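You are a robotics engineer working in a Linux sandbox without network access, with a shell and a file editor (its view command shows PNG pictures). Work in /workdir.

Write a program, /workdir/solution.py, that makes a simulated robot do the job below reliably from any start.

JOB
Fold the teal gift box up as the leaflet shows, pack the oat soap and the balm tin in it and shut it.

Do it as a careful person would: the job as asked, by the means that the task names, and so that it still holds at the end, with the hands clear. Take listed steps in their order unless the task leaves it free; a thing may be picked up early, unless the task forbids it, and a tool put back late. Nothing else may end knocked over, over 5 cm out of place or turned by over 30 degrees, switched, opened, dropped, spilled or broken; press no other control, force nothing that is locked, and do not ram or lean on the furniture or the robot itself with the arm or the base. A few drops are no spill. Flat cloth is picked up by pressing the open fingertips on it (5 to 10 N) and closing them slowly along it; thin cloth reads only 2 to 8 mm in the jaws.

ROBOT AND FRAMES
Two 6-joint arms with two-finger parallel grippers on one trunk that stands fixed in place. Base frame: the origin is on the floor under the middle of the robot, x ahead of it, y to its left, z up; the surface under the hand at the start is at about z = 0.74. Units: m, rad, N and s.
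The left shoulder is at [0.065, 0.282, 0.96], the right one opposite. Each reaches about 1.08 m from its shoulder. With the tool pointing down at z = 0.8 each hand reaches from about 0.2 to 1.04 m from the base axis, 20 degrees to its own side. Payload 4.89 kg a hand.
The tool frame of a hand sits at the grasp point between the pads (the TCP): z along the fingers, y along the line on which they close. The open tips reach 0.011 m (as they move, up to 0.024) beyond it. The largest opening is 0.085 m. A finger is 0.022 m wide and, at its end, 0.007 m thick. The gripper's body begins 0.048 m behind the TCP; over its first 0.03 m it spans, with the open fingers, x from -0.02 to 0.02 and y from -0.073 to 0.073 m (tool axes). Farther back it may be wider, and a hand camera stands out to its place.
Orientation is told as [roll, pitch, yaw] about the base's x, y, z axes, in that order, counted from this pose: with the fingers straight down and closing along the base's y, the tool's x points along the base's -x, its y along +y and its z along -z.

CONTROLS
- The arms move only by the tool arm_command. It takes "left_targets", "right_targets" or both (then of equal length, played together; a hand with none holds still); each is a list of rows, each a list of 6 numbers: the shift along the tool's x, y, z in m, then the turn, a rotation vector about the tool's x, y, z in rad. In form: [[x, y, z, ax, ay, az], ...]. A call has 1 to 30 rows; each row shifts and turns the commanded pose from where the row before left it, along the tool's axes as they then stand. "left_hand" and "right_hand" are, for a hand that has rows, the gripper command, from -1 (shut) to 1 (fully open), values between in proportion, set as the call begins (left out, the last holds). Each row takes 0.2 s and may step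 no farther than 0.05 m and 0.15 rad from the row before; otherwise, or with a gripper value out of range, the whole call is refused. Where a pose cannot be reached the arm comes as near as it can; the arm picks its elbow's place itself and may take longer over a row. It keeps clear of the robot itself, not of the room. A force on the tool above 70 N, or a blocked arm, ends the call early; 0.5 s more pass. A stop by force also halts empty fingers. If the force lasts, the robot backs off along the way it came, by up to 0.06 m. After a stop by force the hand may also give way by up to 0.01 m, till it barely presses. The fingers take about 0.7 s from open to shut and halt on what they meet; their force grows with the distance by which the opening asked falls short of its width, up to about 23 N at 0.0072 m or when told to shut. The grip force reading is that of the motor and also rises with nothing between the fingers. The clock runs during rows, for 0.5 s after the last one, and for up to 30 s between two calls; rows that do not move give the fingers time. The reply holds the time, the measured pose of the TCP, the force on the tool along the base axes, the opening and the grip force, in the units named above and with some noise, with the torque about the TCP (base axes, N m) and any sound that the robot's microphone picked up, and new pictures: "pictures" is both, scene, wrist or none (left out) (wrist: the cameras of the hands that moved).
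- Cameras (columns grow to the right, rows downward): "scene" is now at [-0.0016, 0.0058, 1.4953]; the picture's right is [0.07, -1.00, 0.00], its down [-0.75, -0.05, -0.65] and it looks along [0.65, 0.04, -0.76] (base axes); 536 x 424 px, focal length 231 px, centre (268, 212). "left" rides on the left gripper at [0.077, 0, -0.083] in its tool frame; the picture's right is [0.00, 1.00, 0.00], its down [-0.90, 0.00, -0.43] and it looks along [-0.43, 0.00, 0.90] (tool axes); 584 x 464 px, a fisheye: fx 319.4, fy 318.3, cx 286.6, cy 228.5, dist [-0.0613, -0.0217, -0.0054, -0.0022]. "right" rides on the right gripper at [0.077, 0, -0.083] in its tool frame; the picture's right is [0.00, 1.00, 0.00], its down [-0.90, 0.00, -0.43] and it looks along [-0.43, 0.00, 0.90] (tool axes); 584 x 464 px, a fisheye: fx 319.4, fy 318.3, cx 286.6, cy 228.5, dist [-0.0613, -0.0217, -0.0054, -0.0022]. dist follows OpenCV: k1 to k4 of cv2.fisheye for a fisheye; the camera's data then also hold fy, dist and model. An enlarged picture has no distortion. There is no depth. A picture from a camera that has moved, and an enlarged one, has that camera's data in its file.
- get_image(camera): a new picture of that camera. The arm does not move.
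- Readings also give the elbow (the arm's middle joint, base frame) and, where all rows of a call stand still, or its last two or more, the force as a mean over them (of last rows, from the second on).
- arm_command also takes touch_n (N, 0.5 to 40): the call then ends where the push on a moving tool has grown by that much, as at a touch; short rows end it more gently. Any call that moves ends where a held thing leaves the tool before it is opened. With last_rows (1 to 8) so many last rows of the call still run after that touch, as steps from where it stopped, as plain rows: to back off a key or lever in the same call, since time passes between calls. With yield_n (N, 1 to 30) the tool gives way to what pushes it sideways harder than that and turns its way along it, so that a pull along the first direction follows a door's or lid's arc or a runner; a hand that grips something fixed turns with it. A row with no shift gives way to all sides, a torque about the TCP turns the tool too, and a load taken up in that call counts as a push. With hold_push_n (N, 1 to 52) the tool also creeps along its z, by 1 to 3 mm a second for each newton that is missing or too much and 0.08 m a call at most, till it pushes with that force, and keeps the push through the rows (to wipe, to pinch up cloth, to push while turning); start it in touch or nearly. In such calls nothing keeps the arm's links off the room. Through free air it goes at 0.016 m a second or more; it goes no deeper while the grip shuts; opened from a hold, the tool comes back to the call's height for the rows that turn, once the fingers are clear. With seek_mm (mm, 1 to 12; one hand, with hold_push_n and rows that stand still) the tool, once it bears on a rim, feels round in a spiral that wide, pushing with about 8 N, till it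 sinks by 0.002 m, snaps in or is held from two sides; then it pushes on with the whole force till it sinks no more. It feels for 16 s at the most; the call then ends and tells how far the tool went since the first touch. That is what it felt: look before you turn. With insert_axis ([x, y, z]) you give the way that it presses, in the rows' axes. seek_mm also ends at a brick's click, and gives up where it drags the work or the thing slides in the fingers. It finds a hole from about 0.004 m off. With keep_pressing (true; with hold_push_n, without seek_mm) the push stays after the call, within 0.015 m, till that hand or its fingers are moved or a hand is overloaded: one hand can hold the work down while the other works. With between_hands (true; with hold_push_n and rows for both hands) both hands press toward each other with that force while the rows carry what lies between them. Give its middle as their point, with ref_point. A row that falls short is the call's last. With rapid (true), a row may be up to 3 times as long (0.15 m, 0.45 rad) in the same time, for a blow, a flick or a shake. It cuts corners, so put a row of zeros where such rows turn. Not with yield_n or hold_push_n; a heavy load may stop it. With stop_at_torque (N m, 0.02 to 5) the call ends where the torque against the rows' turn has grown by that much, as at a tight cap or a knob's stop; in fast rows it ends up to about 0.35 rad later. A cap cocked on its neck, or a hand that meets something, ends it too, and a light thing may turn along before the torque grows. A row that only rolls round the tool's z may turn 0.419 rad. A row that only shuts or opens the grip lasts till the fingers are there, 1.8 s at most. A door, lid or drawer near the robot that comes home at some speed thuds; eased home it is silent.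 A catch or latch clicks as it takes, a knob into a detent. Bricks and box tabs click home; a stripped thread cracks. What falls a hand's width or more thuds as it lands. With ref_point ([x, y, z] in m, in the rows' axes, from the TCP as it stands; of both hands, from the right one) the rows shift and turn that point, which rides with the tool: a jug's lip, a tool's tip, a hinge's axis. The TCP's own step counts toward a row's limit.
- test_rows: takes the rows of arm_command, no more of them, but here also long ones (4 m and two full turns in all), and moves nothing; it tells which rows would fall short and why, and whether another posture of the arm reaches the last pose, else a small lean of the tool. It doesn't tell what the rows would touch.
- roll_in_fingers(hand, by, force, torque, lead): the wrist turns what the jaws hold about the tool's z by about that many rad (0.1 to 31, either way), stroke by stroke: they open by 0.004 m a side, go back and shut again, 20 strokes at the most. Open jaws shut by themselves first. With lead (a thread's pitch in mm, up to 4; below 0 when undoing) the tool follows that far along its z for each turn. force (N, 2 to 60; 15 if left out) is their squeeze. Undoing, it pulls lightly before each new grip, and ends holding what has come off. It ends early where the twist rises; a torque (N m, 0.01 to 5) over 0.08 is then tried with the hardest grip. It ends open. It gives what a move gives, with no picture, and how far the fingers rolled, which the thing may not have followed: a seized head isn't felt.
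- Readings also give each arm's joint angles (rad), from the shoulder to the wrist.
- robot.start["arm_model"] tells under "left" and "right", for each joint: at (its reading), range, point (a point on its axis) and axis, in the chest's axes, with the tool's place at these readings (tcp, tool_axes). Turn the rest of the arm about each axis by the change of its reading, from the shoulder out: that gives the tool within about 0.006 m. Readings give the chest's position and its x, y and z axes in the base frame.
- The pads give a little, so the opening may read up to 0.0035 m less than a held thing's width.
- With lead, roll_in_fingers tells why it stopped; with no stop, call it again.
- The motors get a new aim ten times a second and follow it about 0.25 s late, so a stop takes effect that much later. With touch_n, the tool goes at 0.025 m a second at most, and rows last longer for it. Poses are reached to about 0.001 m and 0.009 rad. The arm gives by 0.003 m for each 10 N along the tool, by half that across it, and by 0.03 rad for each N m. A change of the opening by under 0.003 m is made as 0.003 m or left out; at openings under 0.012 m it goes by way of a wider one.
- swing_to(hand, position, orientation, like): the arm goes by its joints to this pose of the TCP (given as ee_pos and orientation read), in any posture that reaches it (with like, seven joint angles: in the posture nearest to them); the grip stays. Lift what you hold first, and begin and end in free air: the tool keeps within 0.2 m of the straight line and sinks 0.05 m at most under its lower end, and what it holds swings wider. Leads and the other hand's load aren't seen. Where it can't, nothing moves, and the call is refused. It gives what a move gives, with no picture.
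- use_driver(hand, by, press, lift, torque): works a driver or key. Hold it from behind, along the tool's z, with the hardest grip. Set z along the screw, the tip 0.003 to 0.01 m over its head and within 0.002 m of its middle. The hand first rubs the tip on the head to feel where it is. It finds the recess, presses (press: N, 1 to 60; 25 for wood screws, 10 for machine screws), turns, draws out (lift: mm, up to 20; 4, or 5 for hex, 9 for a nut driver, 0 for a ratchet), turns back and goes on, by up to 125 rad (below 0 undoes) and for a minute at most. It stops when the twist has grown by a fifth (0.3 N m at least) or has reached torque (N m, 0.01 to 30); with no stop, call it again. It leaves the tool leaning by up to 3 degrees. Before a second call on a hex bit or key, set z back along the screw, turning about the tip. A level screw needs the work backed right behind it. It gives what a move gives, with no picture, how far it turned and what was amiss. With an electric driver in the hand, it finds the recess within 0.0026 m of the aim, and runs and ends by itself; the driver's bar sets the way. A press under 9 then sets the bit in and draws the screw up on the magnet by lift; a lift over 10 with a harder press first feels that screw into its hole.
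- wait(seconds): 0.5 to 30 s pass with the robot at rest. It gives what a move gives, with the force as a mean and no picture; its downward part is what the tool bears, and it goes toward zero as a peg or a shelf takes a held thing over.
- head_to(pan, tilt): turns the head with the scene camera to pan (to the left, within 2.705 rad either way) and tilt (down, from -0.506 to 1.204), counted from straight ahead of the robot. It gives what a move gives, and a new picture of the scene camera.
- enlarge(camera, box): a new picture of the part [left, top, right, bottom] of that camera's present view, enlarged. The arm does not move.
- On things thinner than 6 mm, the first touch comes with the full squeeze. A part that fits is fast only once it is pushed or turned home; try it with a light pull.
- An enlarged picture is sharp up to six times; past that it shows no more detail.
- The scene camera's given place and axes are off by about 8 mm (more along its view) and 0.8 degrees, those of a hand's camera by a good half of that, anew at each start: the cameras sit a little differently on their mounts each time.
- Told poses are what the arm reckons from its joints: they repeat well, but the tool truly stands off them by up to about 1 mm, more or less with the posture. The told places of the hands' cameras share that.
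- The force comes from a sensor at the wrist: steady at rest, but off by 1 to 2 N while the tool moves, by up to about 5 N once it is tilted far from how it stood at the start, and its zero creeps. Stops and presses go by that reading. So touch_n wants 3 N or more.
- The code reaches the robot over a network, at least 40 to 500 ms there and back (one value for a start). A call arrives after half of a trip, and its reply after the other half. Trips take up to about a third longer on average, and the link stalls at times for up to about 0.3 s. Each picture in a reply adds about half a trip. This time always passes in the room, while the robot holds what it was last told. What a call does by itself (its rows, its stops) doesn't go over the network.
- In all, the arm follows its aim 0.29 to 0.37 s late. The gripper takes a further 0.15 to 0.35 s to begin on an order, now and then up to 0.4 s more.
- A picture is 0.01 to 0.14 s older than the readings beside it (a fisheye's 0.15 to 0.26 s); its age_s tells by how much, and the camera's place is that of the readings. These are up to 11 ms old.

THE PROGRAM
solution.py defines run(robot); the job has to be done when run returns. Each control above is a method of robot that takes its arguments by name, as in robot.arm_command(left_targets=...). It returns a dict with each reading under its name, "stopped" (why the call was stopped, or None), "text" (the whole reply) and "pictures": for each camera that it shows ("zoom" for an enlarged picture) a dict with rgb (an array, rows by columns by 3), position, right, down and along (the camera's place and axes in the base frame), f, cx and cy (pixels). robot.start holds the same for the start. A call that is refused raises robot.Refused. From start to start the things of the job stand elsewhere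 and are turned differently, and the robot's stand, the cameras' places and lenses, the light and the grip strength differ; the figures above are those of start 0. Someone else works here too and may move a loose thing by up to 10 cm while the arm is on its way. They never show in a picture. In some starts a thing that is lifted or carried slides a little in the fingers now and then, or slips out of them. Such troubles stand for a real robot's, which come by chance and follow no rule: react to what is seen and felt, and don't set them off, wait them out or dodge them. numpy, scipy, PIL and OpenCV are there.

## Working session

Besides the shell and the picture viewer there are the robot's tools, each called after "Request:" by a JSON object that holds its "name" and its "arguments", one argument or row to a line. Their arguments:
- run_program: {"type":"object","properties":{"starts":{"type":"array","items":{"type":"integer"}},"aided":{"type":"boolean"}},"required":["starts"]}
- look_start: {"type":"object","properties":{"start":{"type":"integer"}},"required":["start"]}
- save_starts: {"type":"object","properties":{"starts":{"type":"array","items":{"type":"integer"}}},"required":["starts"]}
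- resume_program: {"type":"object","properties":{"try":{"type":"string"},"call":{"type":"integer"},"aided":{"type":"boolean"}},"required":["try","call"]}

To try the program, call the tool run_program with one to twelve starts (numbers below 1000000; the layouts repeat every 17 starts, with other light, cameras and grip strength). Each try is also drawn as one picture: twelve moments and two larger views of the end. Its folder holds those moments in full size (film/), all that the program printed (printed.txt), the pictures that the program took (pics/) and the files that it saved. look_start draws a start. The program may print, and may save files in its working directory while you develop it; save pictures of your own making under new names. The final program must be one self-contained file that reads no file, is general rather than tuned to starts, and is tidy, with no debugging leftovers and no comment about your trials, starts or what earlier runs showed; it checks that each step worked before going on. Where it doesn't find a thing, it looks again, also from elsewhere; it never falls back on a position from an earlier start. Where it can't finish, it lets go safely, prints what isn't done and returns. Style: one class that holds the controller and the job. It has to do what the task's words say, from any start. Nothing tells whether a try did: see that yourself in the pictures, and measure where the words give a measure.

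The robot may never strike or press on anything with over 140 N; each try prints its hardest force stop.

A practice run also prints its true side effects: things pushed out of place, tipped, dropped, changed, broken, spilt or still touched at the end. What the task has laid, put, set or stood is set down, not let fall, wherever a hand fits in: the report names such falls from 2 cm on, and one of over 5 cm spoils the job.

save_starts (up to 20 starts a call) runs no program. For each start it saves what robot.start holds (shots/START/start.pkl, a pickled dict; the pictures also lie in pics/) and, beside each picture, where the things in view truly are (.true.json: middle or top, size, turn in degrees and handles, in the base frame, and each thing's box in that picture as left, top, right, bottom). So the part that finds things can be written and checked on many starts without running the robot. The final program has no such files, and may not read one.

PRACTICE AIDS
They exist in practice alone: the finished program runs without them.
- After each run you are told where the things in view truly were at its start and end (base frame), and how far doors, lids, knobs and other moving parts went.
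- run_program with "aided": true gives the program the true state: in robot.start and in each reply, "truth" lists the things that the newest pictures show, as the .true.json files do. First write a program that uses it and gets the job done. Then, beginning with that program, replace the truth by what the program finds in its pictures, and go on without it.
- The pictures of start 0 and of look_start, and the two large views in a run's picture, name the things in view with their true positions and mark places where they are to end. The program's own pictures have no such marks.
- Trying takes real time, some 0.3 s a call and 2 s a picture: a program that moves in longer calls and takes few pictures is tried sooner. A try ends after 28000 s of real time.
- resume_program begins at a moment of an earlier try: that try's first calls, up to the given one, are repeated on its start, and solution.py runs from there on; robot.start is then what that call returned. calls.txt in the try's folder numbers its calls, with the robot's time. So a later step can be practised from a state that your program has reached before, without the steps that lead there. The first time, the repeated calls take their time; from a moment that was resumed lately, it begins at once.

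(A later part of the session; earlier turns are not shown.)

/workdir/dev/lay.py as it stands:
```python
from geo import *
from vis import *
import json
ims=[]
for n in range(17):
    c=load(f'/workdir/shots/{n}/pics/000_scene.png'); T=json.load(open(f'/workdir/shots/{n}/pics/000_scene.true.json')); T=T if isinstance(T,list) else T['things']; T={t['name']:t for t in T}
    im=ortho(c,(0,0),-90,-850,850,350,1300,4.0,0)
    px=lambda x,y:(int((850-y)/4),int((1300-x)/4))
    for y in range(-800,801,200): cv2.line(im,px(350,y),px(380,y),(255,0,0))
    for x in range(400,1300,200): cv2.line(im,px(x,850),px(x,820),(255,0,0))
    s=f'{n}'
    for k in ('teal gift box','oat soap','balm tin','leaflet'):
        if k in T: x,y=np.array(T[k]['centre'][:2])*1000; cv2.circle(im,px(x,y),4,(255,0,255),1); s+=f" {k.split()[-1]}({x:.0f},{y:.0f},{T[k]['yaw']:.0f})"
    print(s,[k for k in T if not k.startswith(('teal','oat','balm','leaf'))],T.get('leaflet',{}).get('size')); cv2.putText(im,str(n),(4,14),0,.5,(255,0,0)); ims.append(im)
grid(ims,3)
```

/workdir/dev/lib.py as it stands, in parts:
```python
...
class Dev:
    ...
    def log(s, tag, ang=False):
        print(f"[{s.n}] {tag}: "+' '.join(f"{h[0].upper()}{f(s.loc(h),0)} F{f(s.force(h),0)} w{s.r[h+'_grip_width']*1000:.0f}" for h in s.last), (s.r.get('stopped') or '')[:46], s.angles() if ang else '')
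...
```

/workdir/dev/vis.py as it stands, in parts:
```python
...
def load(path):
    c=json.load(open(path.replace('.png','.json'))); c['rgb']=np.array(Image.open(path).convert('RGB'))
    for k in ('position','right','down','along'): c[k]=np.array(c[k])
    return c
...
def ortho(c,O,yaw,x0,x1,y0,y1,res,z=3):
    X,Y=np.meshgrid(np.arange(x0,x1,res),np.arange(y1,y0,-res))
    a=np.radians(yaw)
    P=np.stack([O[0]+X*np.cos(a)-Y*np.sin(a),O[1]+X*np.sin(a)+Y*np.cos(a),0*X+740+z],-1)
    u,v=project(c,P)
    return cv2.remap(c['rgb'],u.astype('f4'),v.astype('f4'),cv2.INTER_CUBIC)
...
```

View /workdir/pics/s.png

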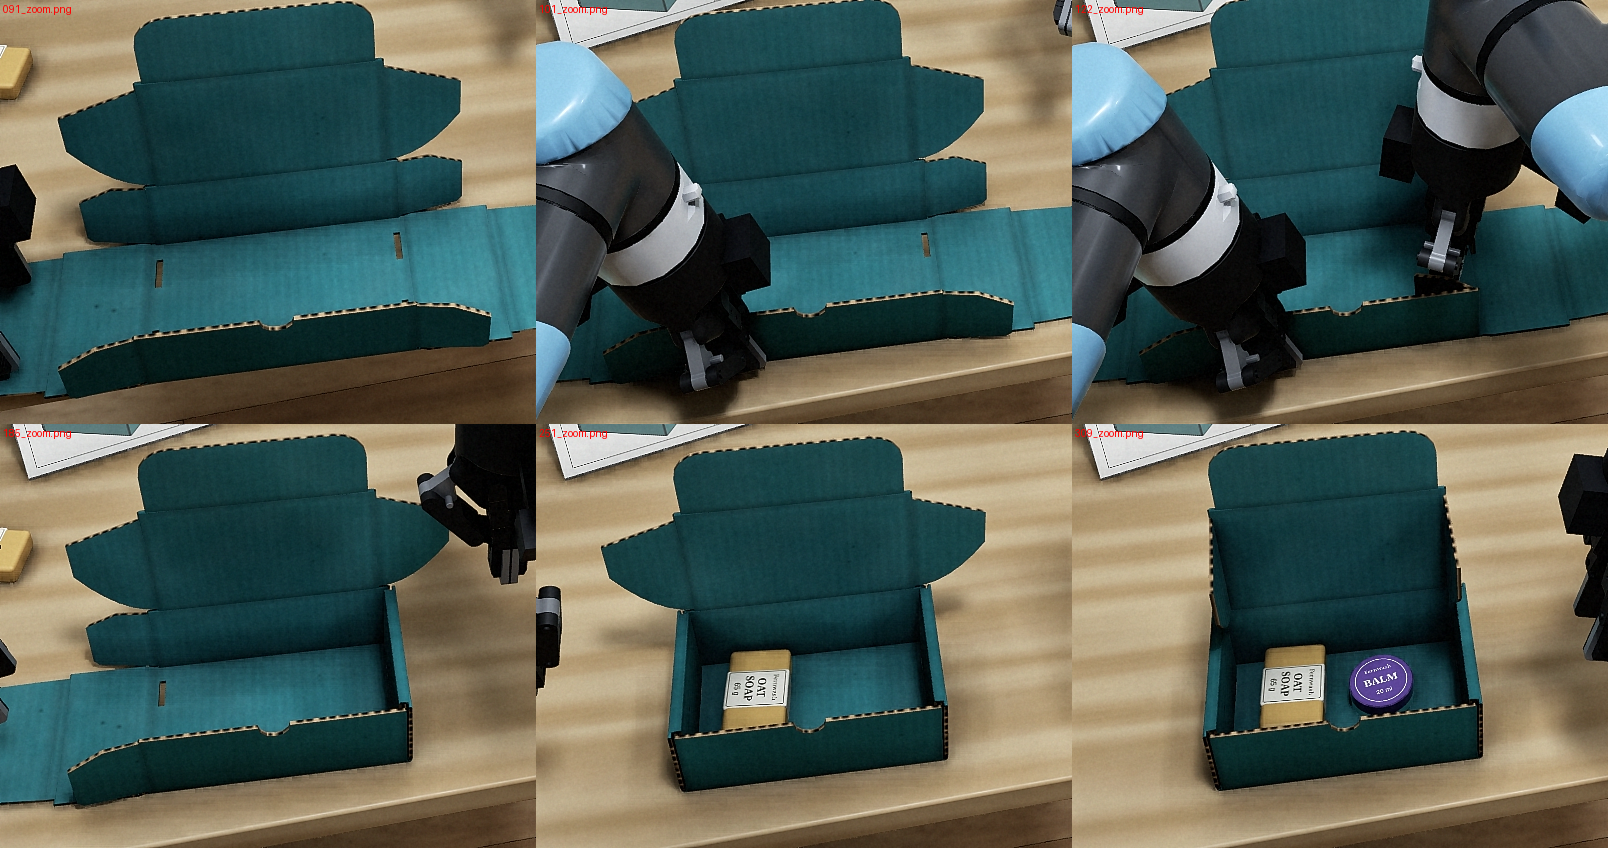

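```bash
cd /workdir/dev; ls ../runs/039*/pics | head -8; python3 - <<'E'
import json,pickle,numpy as np
from vis import *
for n in range(17):
    s=pickle.load(open(f'/workdir/shots/{n}/start.pkl','rb')); c=s['pictures']['scene']; l=s['pictures']['left']
    t={x['name']:x for x in json.load(open(f'/workdir/shots/{n}/pics/000_scene.true.json'))['things']}
    def col(name,d=(0,0,0)):
        b=t[name]['box']; p=c['rgb'][b[1]:b[3],b[0]:b[2]].reshape(-1,3); return np.median(p,0).astype(int)
    b=t['balm tin']['box']; tab=np.median(c['rgb'][b[1]-8:b[3]+8,b[0]-8:b[2]+8].reshape(-1,3),0).astype(int)
    print(n,t['teal gift box']['foot_top_z'][0],c.get('model'),c['rgb'].shape[:2],round(c['f']),np.round(c['position'],2),l.get('model'),l['rgb'].shape[:2],'teal',col('teal gift box'),'tin',col('balm tin'),'tab',tab,np.round(s['left_ee_pos'],2),np.round(s['right_ee_pos'],2),'leaflet' in t)
print([k for k in s], [k for k in c],[k for k in l])
E
```

```text
234_zoom.json
234_zoom.png
235_scene.json
235_scene.png
246_zoom.json
246_zoom.png
249_zoom.json
249_zoom.png
0 0.74 None (424, 536) 231 [-0.    0.01  1.5 ] fisheye (464, 584) teal [ 46 104 104] tin [ 99  78 104] tab [148 130 101] [0.54 0.3  1.06] [ 0.69 -0.25  1.  ] False
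1 0.74 None (424, 536) 275 [0.01 0.   1.51] fisheye (464, 584) teal [41 95 93] tin [107  86 104] tab [146 119  89] [0.64 0.3  1.08] [ 0.69 -0.37  0.99] False
2 0.74 None (424, 536) 239 [0.01 0.   1.52] fisheye (464, 584) teal [ 46 104 106] tin [95 73 97] tab [129 104  82] [0.41 0.59 1.02] [ 0.66 -0.32  1.01] False
3 0.74 None (424, 536) 260 [0.  0.  1.5] fisheye (464, 584) teal [ 45 103 103] tin [86 68 88] tab [123 102  78] [0.69 0.34 1.06] [ 0.69 -0.2   1.01] False
4 0.74 None (424, 536) 203 [0.   0.01 1.5 ] fisheye (464, 584) teal [ 55 113 104] tin [145 111 127] tab [189 158 116] [0.71 0.28 0.98] [ 0.73 -0.35  0.99] False
5 0.74 None (424, 536) 271 [0.   0.01 1.5 ] fisheye (464, 584) teal [ 55 122 126] tin [91 73 95] tab [140 113  86] [0.66 0.37 1.08] [ 0.52 -0.2   1.06] False
6 0.74 None (424, 536) 216 [-0.   -0.01  1.5 ] fisheye (464, 584) teal [ 52 122 131] tin [91 77 99] tab [133 118  91] [0.54 0.15 1.  ] [ 0.69 -0.27  0.98] False
7 0.74 None (424, 536) 256 [ 0.  -0.   1.5] fisheye (464, 584) teal [ 42  98 100] tin [84 67 89] tab [131 111  82] [0.54 0.15 1.06] [ 0.58 -0.35  1.06] False
8 0.74 None (424, 536) 207 [0.  0.  1.5] fisheye (464, 584) teal [ 65 133 134] tin [87 66 84] tab [139 110  82] [0.61 0.27 0.99] [ 0.62 -0.17  1.05] False
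9 0.74 None (424, 536) 224 [0.  0.  1.5] fisheye (464, 584) teal [33 81 81] tin [93 75 91] tab [116  96  74] [0.64 0.44 1.05] [ 0.61 -0.17  1.03] False
10 0.74 None (424, 536) 223 [-0.   -0.01  1.5 ] fisheye (464, 584) teal [ 64 139 142] tin [135 109 130] tab [184 158 123] [0.66 0.22 1.02] [ 0.53 -0.34  0.98] False
11 0.74 None (424, 536) 251 [-0.    0.01  1.5 ] fisheye (464, 584) teal [ 50 110 111] tin [115  92 123] tab [155 131 102] [0.55 0.4  0.98] [ 0.55 -0.1   1.02] False
12 0.74 None (424, 536) 202 [0.  0.  1.5] fisheye (464, 584) teal [ 60 127 127] tin [134 105 123] tab [184 156 118] [0.65 0.21 1.07] [ 0.57 -0.25  1.07] False
13 0.74 None (424, 536) 225 [ 0.01 -0.02  1.51] fisheye (464, 584) teal [ 40  96 104] tin [92 74 98] tab [124 107  86] [0.64 0.24 1.  ] [ 0.62 -0.37  1.  ] False
14 0.74 None (424, 536) 251 [-0.  -0.   1.5] fisheye (464, 584) teal [ 45 104 105] tin [108  90 113] tab [149 129  98] [0.57 0.25 1.08] [ 0.63 -0.29  1.05] False
15 0.74 None (424, 536) 274 [ 0.  -0.   1.5] fisheye (464, 584) teal [ 50 110 106] tin [80 59 74] tab [119  94  66] [0.63 0.28 1.07] [ 0.57 -0.21  1.08] False
16 0.74 None (424, 536) 268 [-0.   -0.01  1.49] fisheye (464, 584) teal [42 95 95] tin [82 59 74] tab [131 104  76] [0.6  0.11 0.97] [ 0.52 -0.39  1.06] False
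['stopped', 'text', 'clock', 'left_ee_pos', 'left_orientation', 'left_contact_force', 'left_torque', 'left_grip_width', 'left_gripper_force', 'left_joint angles', 'left_elbow', 'right_ee_pos', 'right_orientation', 'right_contact_force', 'right_torque', 'right_grip_width', 'right_gripper_force', 'right_joint angles', 'right_elbow', 'chest position', 'chest axes', 'head pan, tilt', 'pictures', 'arm_model'] ['position', 'right', 'down', 'along', 'f', 'cx', 'cy', 'age_s', 'rgb'] ['position', 'right', 'down', 'along', 'f', 'cx', 'cy', 'fy', 'dist', 'model', 'age_s', 'rgb']
```

```bash
cd /workdir/dev; python3 lay.py >/dev/null
```

```text
(no output)
```

View /workdir/pics/g.png

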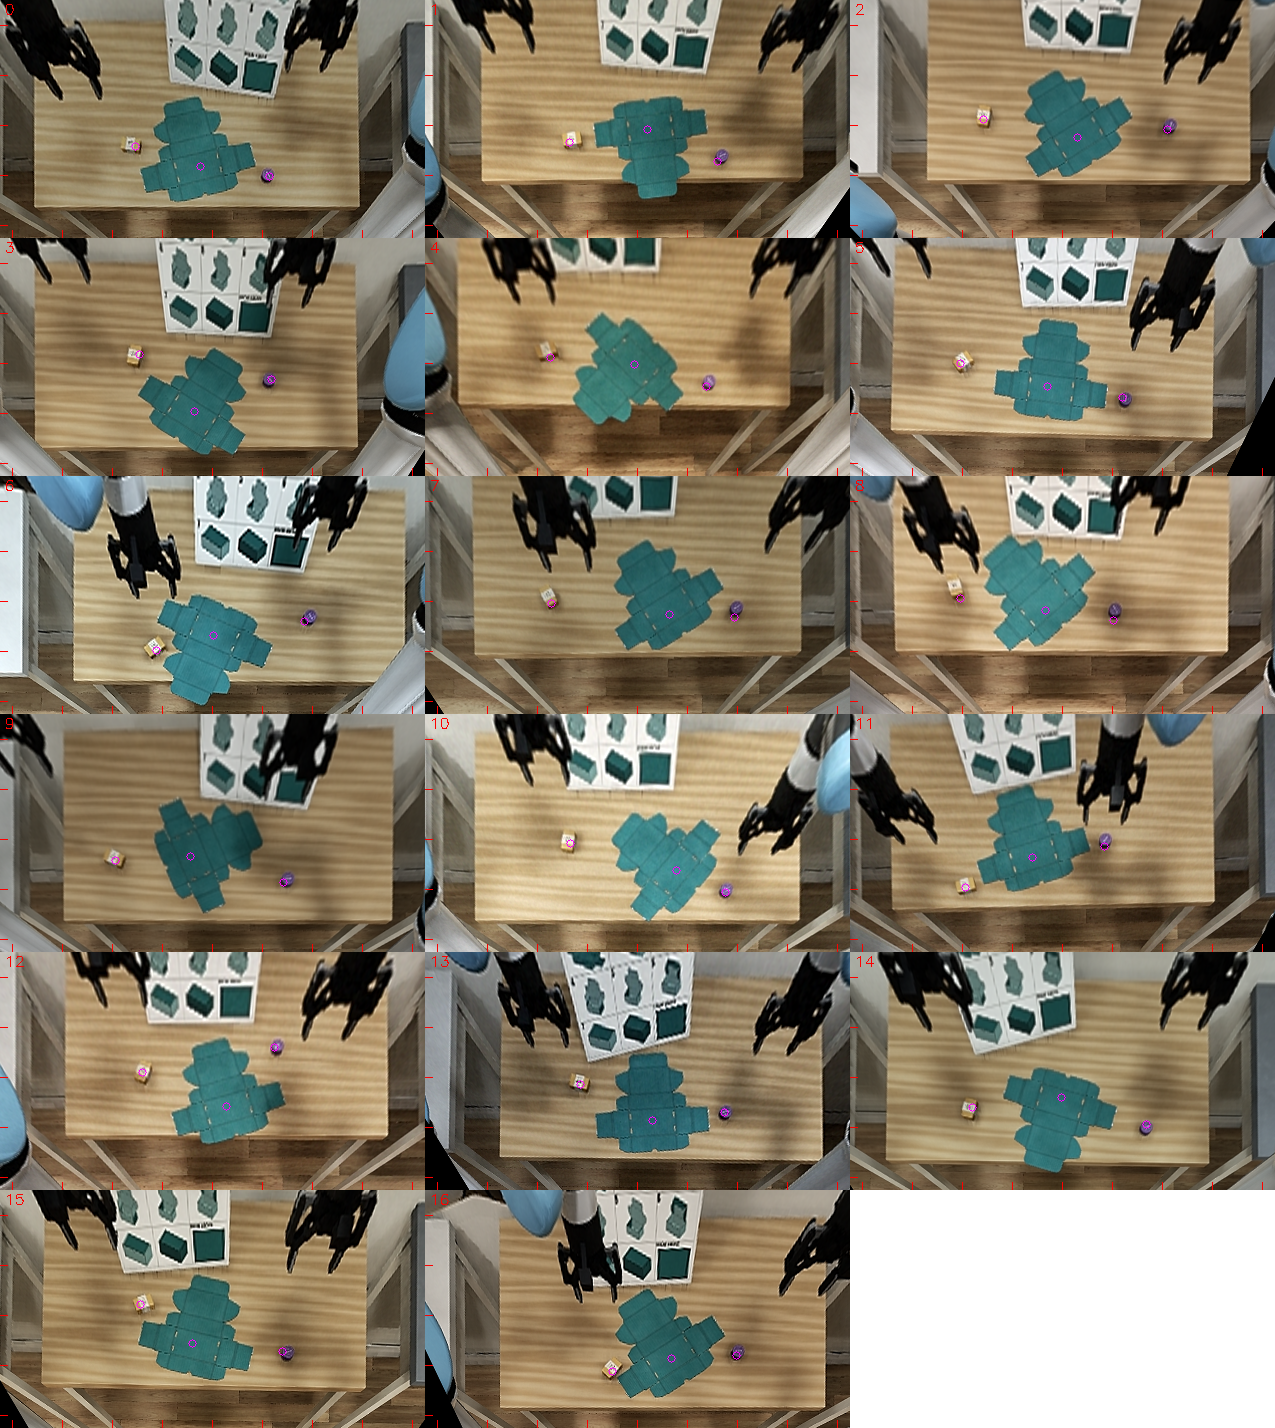

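```bash
cd /workdir/dev
python3 - <<'E'
from vis import *
c=load('/workdir/runs/039_start13/pics/309_zoom.png')
im=ortho(c,(570,0),-92,-110,110,-80,80,.25,22)
im=np.ascontiguousarray(im)
for x in range(-110,110,10):
    for y in range(-80,80,10): cv2.circle(im,(int((x+110)*4),int((80-y)*4)),1,(255,0,0))
Image.fromarray(im).save('/workdir/pics/s.png')
E
```

```text
(no output)
```

View /workdir/pics/s.png

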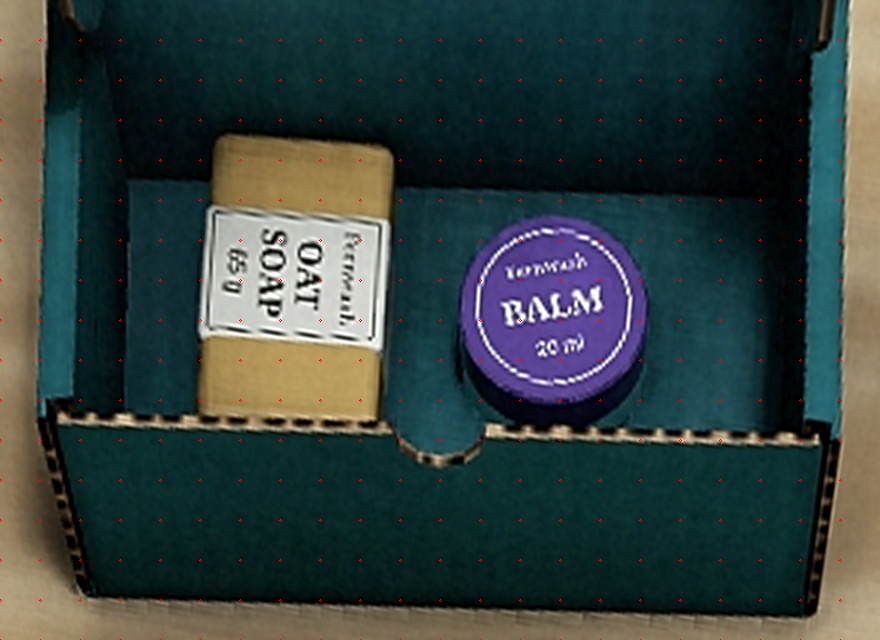

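```bash
cd /workdir/dev; cat > p1.py <<'E'
"""Folds the teal gift box, packs the oat soap and the balm tin in it and shuts it.

Lengths are in mm and angles in degrees. A place is (x, y, yaw) on the table, in the base frame.
The box frame has X to the right, Y toward the lid and Z up from the table; the table frame
has its origin on the near edge. Hand poses are written for the right hand and mirrored for the left.
"""
import cv2
import numpy as np
from scipy.optimize import least_squares
from scipy.spatial.transform import Rotation

X, Y, Z = np.eye(3)
RIGHT, LEFT = 1, -1
HAND = {RIGHT: 'right', LEFT: 'left'}
DOWN = np.diag([-1.0, 1.0, -1.0])
CARD = 3.0
BALANCE = np.array([0.0, 53.0, 0.0])  # the flat blank's centre, in the box frame
BLANK_RADIUS = 245
WORK_DEPTH = 75  # from the table's edge to the middle of the box while it is folded
SOAP, TIN = 'oat soap', 'balm tin'
ITEM_WIDTH = {SOAP: 46, TIN: 48}
ITEM_HEIGHT = 19
SOAP_LENGTH, LABEL_LENGTH = 74, 33


class Trouble(Exception):
    """A move went wrong; the step may be tried again."""


class Unfinished(Exception):
    """The job cannot go on."""


def vec(*values):
    return np.array(values, float)


def cos_sin(angle):
    return np.cos(np.radians(angle)), np.sin(np.radians(angle))


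def turn(axis, angle):
    return Rotation.from_rotvec(np.radians(angle) * axis).as_matrix()


def wrap(angle, period=360):
    return (angle + period / 2) % period - period / 2


def within(place, inner):
    """The place that `inner` names in the frame of `place`."""
    return place + turn(Z, place[2]) @ inner


def relative(place, other):
    """`other` as seen from the frame of `place`."""
    x, y, yaw = turn(Z, -place[2]) @ (other - place)
    return vec(x, y, wrap(yaw))


def gap_to_path(point, corners):
    gaps = []
    for a, b in zip(corners, corners[1:]):
        share = np.clip((point - a) @ (b - a) / ((b - a) @ (b - a) + 1e-9), 0, 1)
        gaps.append(np.linalg.norm(point - a - share * (b - a)))
    return min(gaps)


# The blank

def box_panels():
    """name: (parent, a point on its crease, the crease's axis, its outline), all in the flat blank."""
    def whole(half):
        return half + [(-x, y) for x, y in half[::-1]]

    panels = {
        'base': (None, (0, 0), X, whole([(93, -54), (93, 54)])),
        'front wall': ('base', (0, -54), -X, whole([(90, -116.7), (90, -54)])),
        'back wall': ('base', (0, 54), X, whole([(90, 54), (90, 117)])),
        'lid': ('back wall', (0, 117), X, whole([(82, 117), (82, 221.5)])),
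        'flap': ('lid', (0, 221.5), X, whole([(77.6, 221.5), (77.6, 260), (71, 275), (60, 279)])),
    }
    ear = [(90, 57), (135, 57), (139.3, 61), (139.3, 99.5), (114.5, 113.2), (90, 114.5)]
    wing = [(82, 120), (97, 123.5), (112, 133), (127, 150), (136, 169), (136, 197), (82, 216)]
    for side, hand in HAND.items():
        for name, parent, outline in (
                ('front ear', 'front wall', [(x, -y) for x, y in ear[::-1]]),
                ('back ear', 'back wall', ear),
                ('outer wall', 'base', [(93.3, -55.3), (156.3, -55.3), (156.3, 55.3), (93.3, 55.3)]),
                ('wall top', f'{hand} outer wall', [(156.3, -51.2), (163, -51.2), (163, 51.2), (156.3, 51.2)]),
                ('inner wall', f'{hand} wall top', [(163, -51), (224, -48.2), (224, 48.2), (163, 51)]),
                ('wing', 'lid', wing)):
            corners = [(side * x, y) for x, y in outline[::side]]
            panels[f'{hand} {name}'] = (parent, (side * outline[0][0], 0), -side * Y, corners)
    return panels


PANELS = box_panels()


def panel_borders():
    """For each panel the lines (nx, ny, d) of its borders: a point is inside where all nx x + ny y < d."""
    lines = np.zeros((len(PANELS), 8, 3))
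    lines[..., 2] = 1
    for index, (*_, outline) in enumerate(PANELS.values()):
        corners = np.array(outline, float)
        sides = np.roll(corners, -1, 0) - corners
        normals = sides[:, ::-1] * (1, -1) / np.linalg.norm(sides, axis=1, keepdims=True)
        lines[index, :len(corners)] = np.c_[normals, (normals * corners).sum(1)]
    return lines


BORDERS = panel_borders()


def outline_samples():
    """Points along all borders: their panel, place, outward normal, and crease (-1 on a cut edge)."""
    samples = []
    for index, (*_, outline) in enumerate(PANELS.values()):
        corners = np.array(outline, float)
        for a, b, line in zip(corners, np.roll(corners, -1, 0), BORDERS[index]):
            count = int(np.linalg.norm(b - a) / 4)
            for share in (np.arange(count) + .5) / max(count, 1):
                point = a + share * (b - a)
                beyond = (BORDERS[..., :2] @ (point + line[:2]) < BORDERS[..., 2]).all(1)
                crease = max(index, beyond.argmax()) if beyond.any() else -1
                samples.append((index, (*point, 0), (*line[:2], 0), crease))
    return [np.array(column) for column in zip(*samples)]


SAMPLE_PANEL, SAMPLE_POINT, SAMPLE_OUT, SAMPLE_CREASE = outline_samples()


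def panel_frames(folds):
    """Rotations and shifts that take each panel from the flat blank to the box frame."""
    frames = {None: (np.eye(3), Z * CARD / 2)}
    for name, (parent, point, axis, _) in PANELS.items():
        rotation, shift = frames[parent]
        if folds[name]:
            fold, pivot = turn(axis, folds[name]), vec(*point, 0)
            rotation, shift = rotation @ fold, shift + rotation @ (pivot - fold @ pivot)
        frames[name] = rotation, shift
    return [np.array(column) for column in zip(*(frames[name] for name in PANELS))]


# Hand poses: each is (place of the TCP, tool axes)

def tool(camera, lean=0, toward=0):
    """Fingers down with the camera at this bearing, then the wrist leant toward another bearing."""
    c, s = cos_sin(toward)
    return turn(vec(-s, c, 0), lean) @ turn(Z, camera - 180) @ DOWN


def tip_reach(width):
    """How far the fingertips stand beyond the TCP at this opening."""
    return np.sqrt(57 ** 2 - (width / 2 - 5.5) ** 2) - 32.7


def at_tip(point, axes, width=0):
    return vec(*point) - axes[:, 2] * tip_reach(width), axes


def at_pad(point, axes, width, out, depth=0):
    """The pad of the finger that lies toward `out` is at the point, `depth` behind its tip."""
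    finger = np.sign(axes[:, 1] @ out)
    return vec(*point) - axes @ vec(0, finger * width / 2, tip_reach(width) - depth), axes


def touching(point, axes, normal, lowest=None):
    """The shut fingertips rest with their foremost corner on a face; `lowest` is their least height."""
    corners = np.array([(a * x, b * y, z) for x, y, z in ((11, 7, 0), (7.5, 13, -7))
                        for a in (1, -1) for b in (1, -1)]) @ axes.T
    heights = corners @ normal
    weights = np.exp((heights.min() - heights) / 1.5)
    contact = weights @ corners / weights.sum()
    tip = vec(*point) - contact + normal * (contact @ normal - heights.min())
    if lowest is not None:
        tip[2] = lowest - corners[:, 2].min()
    return at_tip(tip, axes)


def shifted(pose, x=0, y=0, z=0):
    return pose[0] + (x, y, z), pose[1]


def drawn_back(pose, distance):
    return pose[0] - pose[1][:, 2] * distance, pose[1]


def mirrored(pose):
    return pose[0] * (-1, 1, 1), np.diag([-1.0, 1, 1]) @ pose[1] @ np.diag([1.0, -1, 1])


def on_wall(x, y, out, radius, angle):
    """A point on the outer face of a wall that is creased at (x, y) and lay flat toward `out`."""
    c, s = cos_sin(angle)
    return vec(x, y, CARD / 2) + radius * (c * out + s * Z) + CARD / 2 * (s * out - c * Z)


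def flap_crease(x, lid):
    c, s = cos_sin(lid)
    return vec(x, 54 - 104.5 * s, 64.5 + 104.5 * c)


E
cat > p2.py <<'E'
class GiftBoxJob:
    def __init__(self, robot):
        self.robot = robot
        self.reading = robot.start
        self.aim = {side: self.measured(side) for side in HAND}
        self.scene = robot.start['pictures']['scene']
        self.camera_error = {name: np.zeros(6) for name in ('scene', 'left', 'right')}
        self.clicks = 0
        self.height = 740.0
        self.table = vec(450, 0, -90)
        self.box = None
        self.folds = dict.fromkeys(PANELS, 0.0)
        self.items = {}
        self.parked = set()
        self.pinching = None
        self.carrying = None

    # Moving

    def call(self, control, **arguments):
        reply = getattr(self.robot, control)(**arguments)
        if 'left_ee_pos' in reply:
            self.reading = reply
        self.clicks += str(reply.get('heard', '')).count('click')
        return reply

    def wait(self, seconds):
        self.call('wait', seconds=seconds)

    def measured(self, side):
        axes = Rotation.from_euler('xyz', self.reading[f'{HAND[side]}_orientation']).as_matrix() @ DOWN
        return vec(*self.reading[f'{HAND[side]}_ee_pos']) * 1000, axes

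    def opening(self, side):
        return self.reading[f'{HAND[side]}_grip_width'] * 1000

    def to_base(self, side, pose, frame):
        point, axes = pose if side == RIGHT else mirrored(pose)
        yaw = turn(Z, frame[2])
        return vec(*frame[:2], self.height) + yaw @ point, yaw @ axes

    def to_frame(self, side, pose, frame):
        yaw = turn(Z, -frame[2])
        pose = yaw @ (pose[0] - vec(*frame[:2], self.height)), yaw @ pose[1]
        return pose if side == RIGHT else mirrored(pose)

    def go(self, side, poses, width=None, step=40, spin=7.5, **options):
        """Drives a hand through base-frame poses; returns whether a touch ended the move."""
        hand = HAND[side]
        self.parked.discard(side)
        if width is not None:
            options[f'{hand}_hand'] = width / 42.5 - 1
        stations = [self.aim[side]]
        for goal, goal_axes in poses:
            point, axes = stations[-1]
            twist = Rotation.from_matrix(axes.T @ goal_axes).as_rotvec()
            count = int(max(np.linalg.norm(goal - point) / step, np.degrees(np.linalg.norm(twist)) / spin) - 1e-6) + 1
            stations += [(point + (goal - point) * share, axes @ Rotation.from_rotvec(twist * share).as_matrix())
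                         for share in np.arange(1, count + 1) / count]
        for first in range(0, len(stations) - 1, 30):
            stretch = stations[first:first + 31]
            options[f'{hand}_targets'] = [
                np.r_[axes.T @ (goal - point) / 1000, Rotation.from_matrix(axes.T @ goal_axes).as_rotvec()].tolist()
                for (point, axes), (goal, goal_axes) in zip(stretch, stretch[1:])]
            stopped = self.call('arm_command', **options)['stopped']
            self.aim[side] = stretch[-1]
            if stopped or np.linalg.norm(self.measured(side)[0] - stretch[-1][0]) > 16:
                self.aim[side] = self.measured(side)
                if stopped and 'touch_n' in options:
                    return True
                raise Trouble(f'the {hand} hand fell short: {stopped or "out of reach"}')
        return False

    def move(self, side, *poses, frame=None, **options):
        """Drives a hand through poses given in the box frame, or in another one."""
        frame = self.box if frame is None else frame
        return self.go(side, [self.to_base(side, pose, frame) for pose in poses], **options)

    def here(self, side):
        return self.to_frame(side, self.aim[side], self.box)

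    def grip(self, side, width):
        self.go(side, [self.aim[side]] * 4, width=width)

    def park(self, side, *by_way_of, width=None):
        """Takes a hand to its rest beside the work, out of the scene camera's way."""
        if side not in self.parked:
            rest = self.to_base(side, (vec(310, 30, 200), tool(-60)), self.table)
            self.go(side, [self.to_base(side, pose, self.box) for pose in by_way_of] + [rest], width=width)
            self.parked.add(side)

    def withdraw(self):
        """Sets down what is carried, lets go, and takes both hands clear."""
        for side in sorted(set(HAND) - self.parked, key=lambda side: side == self.pinching):
            self.aim[side] = self.measured(side)
            if side == self.carrying:
                self.go(side, [shifted(self.aim[side], z=self.height + 18 - self.aim[side][0][2])], touch_n=4)
            self.grip(side, min(self.opening(side) + 12, 85))
            clear = drawn_back(self.aim[side], 70)
            self.go(side, [clear, shifted(clear, z=max(0, self.height + 200 - clear[0][2]))], step=20)
            self.park(side)
        self.pinching = self.carrying = None

    # Seeing

    def picture(self, camera, reply):
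        shot = dict(reply['pictures'].get('zoom') or reply['pictures'][camera], camera=camera)
        shot['eye'] = vec(*shot['position']) * 1000
        shot['axes'] = np.array([shot['right'], shot['down'], shot['along']], float).T
        red, green, blue = cv2.split(cv2.GaussianBlur(shot['rgb'].astype(np.float32), (0, 0), .7))
        total = red + green + blue + 30
        teal = (np.minimum(green, blue) - red) / total
        dark = total < .3 * np.percentile(total, 75)
        shot['edges'] = cv2.merge([teal, red, np.log(green + 6)])
        shot['box'] = np.where(teal > .1, 1, np.where(dark, 0, -1)).astype(np.float32)
        warmth = (red - blue) / total
        shot[SOAP] = np.where(dark | (teal > .02), 0, warmth - np.median(warmth[warmth > .05])).astype(np.float32)
        shot[TIN] = np.maximum((np.minimum(red, blue) - green + (blue - green) / 4) / total, 0)
        return shot

    def hand_view(self, side):
        self.wait(.5)
        return self.picture(HAND[side], self.call('get_image', camera=HAND[side]))

    def scene_view(self, points):
        """An enlarged scene picture that just holds the given points."""
        lens = dict(self.scene, camera='scene', eye=vec(*self.scene['position']) * 1000,
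                    axes=np.array([self.scene[axis] for axis in ('right', 'down', 'along')], float).T)
        pixels = self.project(lens, points)
        size = vec(*self.scene['rgb'].shape[1::-1])
        half = size * min(max(np.ptp(pixels, axis=0) / size), .98) / 2
        centre = np.clip((pixels.min(0) + pixels.max(0)) / 2, half, size - half)
        window = np.r_[centre - half, centre + half].round().astype(int).tolist()
        return self.picture('scene', self.call('enlarge', camera='scene', box=window))

    def project(self, shot, points):
        error = self.camera_error[shot['camera']]
        local = ((points - shot['eye']) @ shot['axes'] - error[:3]) @ turn(error[3:], 1)
        if shot.get('model') == 'fisheye':
            radius = np.hypot(local[..., 0], local[..., 1]) + 1e-9
            angle = np.arctan2(radius, local[..., 2])
            scale = angle * np.polyval([*shot['dist'][::-1], 1], np.minimum(angle, 1.2) ** 2) / radius
        else:
            scale = 1 / np.maximum(local[..., 2], 1)
        return local[..., :2] * scale[..., None] * (shot['f'], shot.get('fy', shot['f'])) + (shot['cx'], shot['cy'])

    def best_match(self, shot, layer, level, centre, reach, cell, yaws, draw):
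        """Slides a drawn pattern over the picture, seen from above at a level; returns (score, place).

        draw(place) lists (value, corners) of convex solids, the later ones drawn over the earlier.
        """
        def cells(corners):
            """Where the corners appear on the level plane, in cells from the centre."""
            rays = corners - shot['eye']
            seen = shot['eye'] + rays * (self.height + level - shot['eye'][2]) / np.minimum(rays[:, 2:], -1)
            return (seen[:, :2] - centre) / cell

        drawings = [[(value, cells(corners)) for value, corners in draw(vec(*centre, yaw))] for yaw in yaws]
        half = int(max(np.abs(corners).max() for drawing in drawings for _, corners in drawing)) + 4
        slack = int(reach / cell)
        offsets = np.arange(-half - slack, half + slack + 1) * cell
        xs, ys = np.meshgrid(centre[0] + offsets, centre[1] + offsets)
        pixels = self.project(shot, np.dstack([xs, ys, np.full(xs.shape, self.height + level)]))
        view = cv2.remap(shot[layer], pixels.astype(np.float32), None, cv2.INTER_LINEAR)
        best = -np.inf, None
        for yaw, drawing in zip(yaws, drawings):
            pattern = np.zeros((2 * half + 1,) * 2, np.float32)
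            for value, corners in drawing:
                cv2.fillConvexPoly(pattern, cv2.convexHull(np.int32((corners + half) * 16)), value, shift=4)
            if layer == 'box':
                scores = cv2.matchTemplate(view, pattern, cv2.TM_CCORR) / pattern.sum()
            else:
                padded = cv2.blur(view * view, pattern.shape)[half:-half, half:-half] * pattern.size
                scores = cv2.matchTemplate(view, pattern, cv2.TM_CCORR) / np.sqrt(
                    (pattern ** 2).sum() * np.maximum(padded, .25 * (pattern ** 2).sum()))
            _, score, _, cell_found = cv2.minMaxLoc(scores)
            if score > best[0]:
                best = score, vec(*(centre + (vec(*cell_found) - slack) * cell), yaw)
        return best

    def placed(self, place, points):
        return points @ turn(Z, place[2]).T + (*place[:2], self.height)

    def panel_corners(self, place):
        return [self.placed(place, np.c_[outline, np.zeros(len(outline))] @ rotation.T + shift)
                for (*_, outline), rotation, shift in zip(PANELS.values(), *panel_frames(self.folds))]

    def search_box(self, shot, centre, reach, yaws):
        """The place where the box's silhouette covers most teal, and the share that it covers."""
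        return self.best_match(shot, 'box', CARD, centre, reach, 4, yaws,
                               lambda place: [(1, corners) for corners in self.panel_corners(place)])

    def outline(self, shot, samples):
        """Where these samples lie, on the face toward the camera; also their panels' axes."""
        rotations, shifts = panel_frames(self.folds)
        axes = (turn(Z, self.box[2]) @ rotations)[SAMPLE_PANEL[samples]]
        points = np.einsum('nij,nj->ni', axes, SAMPLE_POINT[samples])
        points += self.placed(self.box, shifts)[SAMPLE_PANEL[samples]]
        facing = np.sign(((shot['eye'] - points) * axes[:, :, 2]).sum(1, keepdims=True))
        return points + axes[:, :, 2] * facing * CARD / 2, axes

    def visible_samples(self, shot):
        """The samples on cut edges and folded creases that no other panel hides."""
        angles = vec(*self.folds.values())
        samples = np.flatnonzero((SAMPLE_CREASE < 0) | (angles[SAMPLE_CREASE] > 25))
        rotations, shifts = panel_frames(self.folds)
        origin, yaw = self.placed(self.box, 0 * Z), turn(Z, self.box[2])
        points = ((self.outline(shot, samples)[0] - origin) @ yaw - shifts[:, None]) @ rotations
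        rays = ((shot['eye'] - origin) @ yaw - shifts[:, None]) @ rotations - points
        rays /= np.linalg.norm(rays, axis=2, keepdims=True)
        distance = -points[..., 2] / (rays[..., 2] + 1e-9)
        hits = (points + rays * distance[..., None])[..., :2]
        inside = (hits @ BORDERS[..., :2].transpose(0, 2, 1) < BORDERS[:, None, :, 2] + 1).all(2)
        return samples[~(inside & (distance > 4)).any(0)]

    def find_edges(self, shot, reach):
        """Seeks the end of the teal across the outline; returns samples, pixels, normals and offsets."""
        samples = self.visible_samples(shot)
        points, axes = self.outline(shot, samples)
        out = np.einsum('nij,nj->ni', axes, SAMPLE_OUT[samples])
        pixels = self.project(shot, points)
        normals = (self.project(shot, points + np.cross(axes[:, :, 2], out)) - pixels)[:, ::-1] * (1, -1)
        normals *= np.sign((normals * (self.project(shot, points + out) - pixels)).sum(1, keepdims=True))
        normals /= np.linalg.norm(normals, axis=1, keepdims=True) + 1e-9
        steps = np.arange(-reach - 2, reach + 2.1, .5)
        grid = pixels[:, None] + steps[:, None] * normals[:, None]
        teal, red, shade = cv2.split(cv2.remap(shot['edges'], grid.astype(np.float32), None, cv2.INTER_LINEAR))
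        rise = (red[:, 6:-2] - red[:, 2:-6]) / 20
        change = np.abs(shade[:, 6:-2] - shade[:, 2:-6]) / .15
        lasting = np.abs(shade[:, 8:] - shade[:, :-8]) > .25
        strength = np.where(teal[:, 7:-1] < .07, rise, change * lasting * (teal[:, 8:] > .1)) * (teal[:, :-8] > .1)
        peaks = (strength > 1) & (strength >= np.roll(strength, 1, 1)) & (strength >= np.roll(strength, -1, 1))
        peaks[:, [0, -1]] = False
        distances = np.where(peaks, np.abs(steps[4:-4]), np.inf)
        offsets = np.where(peaks.any(1), steps[4:-4][distances.argmin(1)], np.nan)
        return samples, pixels + offsets[:, None] * normals, normals, offsets

    def agreement(self, shot, reach=3):
        """How much of the modelled outline the picture bears out, less how much it does not."""
        offsets = self.find_edges(shot, reach)[3]
        return np.nansum(1 - np.abs(offsets) / reach) - .3 * len(offsets)

    def adjust(self, shots, reaches, cameras=()):
        """Fits the box's place, its folded creases and the named cameras' errors to the pictures."""
        creases = [name for name, angle in self.folds.items() if angle]
        spread = np.r_[[30] * 3, [6] * len(creases), [6, 6, 6, .6, .6, .6] * len(cameras)]
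        state = np.concatenate([self.box, [self.folds[name] for name in creases],
                                *(self.camera_error[name] for name in cameras)])
        expected = np.r_[state[:3 + len(creases)], np.zeros(6 * len(cameras))]

        def adopt(values):
            self.box = values[:3].copy()
            self.folds.update(zip(creases, values[3:]))
            self.camera_error.update(zip(cameras, values[3 + len(creases):].reshape(-1, 6)))

        def misfit(values):
            adopt(values)
            gaps = [((self.project(shot, self.outline(shot, samples)[0]) - pixels) * normals).sum(1)
                    for shot, (samples, pixels, normals) in zip(shots, matches)]
            return np.concatenate([np.tanh(np.concatenate(gaps) / softness) * softness, (values - expected) / spread])

        for reach in reaches:
            softness = reach / 2.5
            matches = []
            for shot in shots:
                *found, offsets = self.find_edges(shot, reach)
                matches.append([column[np.isfinite(offsets)] for column in found])
            state = least_squares(misfit, state, x_scale=spread, ftol=1e-3, max_nfev=8).x
            adopt(state)

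    def scan(self, shot, crease):
        """Sets a crease to the angle that the picture bears out best."""
        def agreement_at(angle):
            self.folds[crease] = angle
            return self.agreement(shot, 6)

        best = max(np.arange(0, 112, 2.0), key=agreement_at)
        self.folds[crease] = best if best > 8 else 0.0

    def box_view(self):
        points = np.vstack(self.panel_corners(self.box))
        return self.scene_view(np.vstack([points + 35 * way for way in (X, -X, Y, -Y)]))

    def survey(self, *creases):
        """Measures the box's place and folds; the named creases may be far from what is expected."""
        expected = dict(self.folds)
        for reach, swing in ((40, 12), (200, 45), (400, 180)):
            shot = self.box_view() if reach < 100 else self.table_view()
            cover, place = self.search_box(shot, self.box[:2], reach, self.box[2] + np.arange(-swing, swing + 1, 3))
            starts = [self.box, place]
            if reach > 100:
                self.box = place
                shot = self.box_view()
                starts = [self.search_box(shot, place[:2], 40, place[2] + np.arange(-6, 7, 2))[1]]
            fits = []
            for start in starts:
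                self.box, self.folds = start, dict(expected)
                for crease in creases:
                    self.scan(shot, crease)
                self.adjust([shot], (8, 4, 3))
                fits.append((self.agreement(shot), self.box, self.folds))
            agreement, self.box, self.folds = max(fits, key=lambda fit: fit[0])
            if agreement > 20:
                return
            self.folds = dict(expected)
        raise Unfinished('the box is not to be seen')

    def table_view(self):
        return self.scene_view(self.placed(self.table, np.array([(x, y, 0) for x in (-520, 520) for y in (0, 550)])))

    def item_drawing(self, item, place):
        """The item as solids, valued as they show in its colour layer."""
        def block(length, *levels):
            return self.placed(place, np.array([(x * length / 2, y * ITEM_WIDTH[SOAP] / 2, z)
                                                for x in (1, -1) for y in (1, -1) for z in levels]))

        if item == SOAP:
            return [(.13, block(SOAP_LENGTH, 0, ITEM_HEIGHT)), (-.16, block(LABEL_LENGTH, 0, ITEM_HEIGHT))]
        rim = np.array([(*cos_sin(angle), 0) for angle in range(0, 360, 20)]) * ITEM_WIDTH[TIN] / 2
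        return [(.12, self.placed(place, np.vstack([rim, rim + Z * ITEM_HEIGHT])))]

    def spot(self, item, shot, centre, reach):
        """Seeks an item round a point of the table; notes its place and tells whether it was seen."""
        def match(centre, reach, cell, yaws):
            return self.best_match(shot, item, ITEM_HEIGHT, centre, reach, cell, yaws if item == SOAP else [0],
                                   lambda place: self.item_drawing(item, place))

        place = match(centre, reach, 3, np.arange(0, 180, 12))[1]
        score, place = match(place[:2], 12, 1, place[2] + np.arange(-10, 11, 2))
        if score > .6:
            self.items[item] = place
        return score > .6

E
```

```text
(no output)
```

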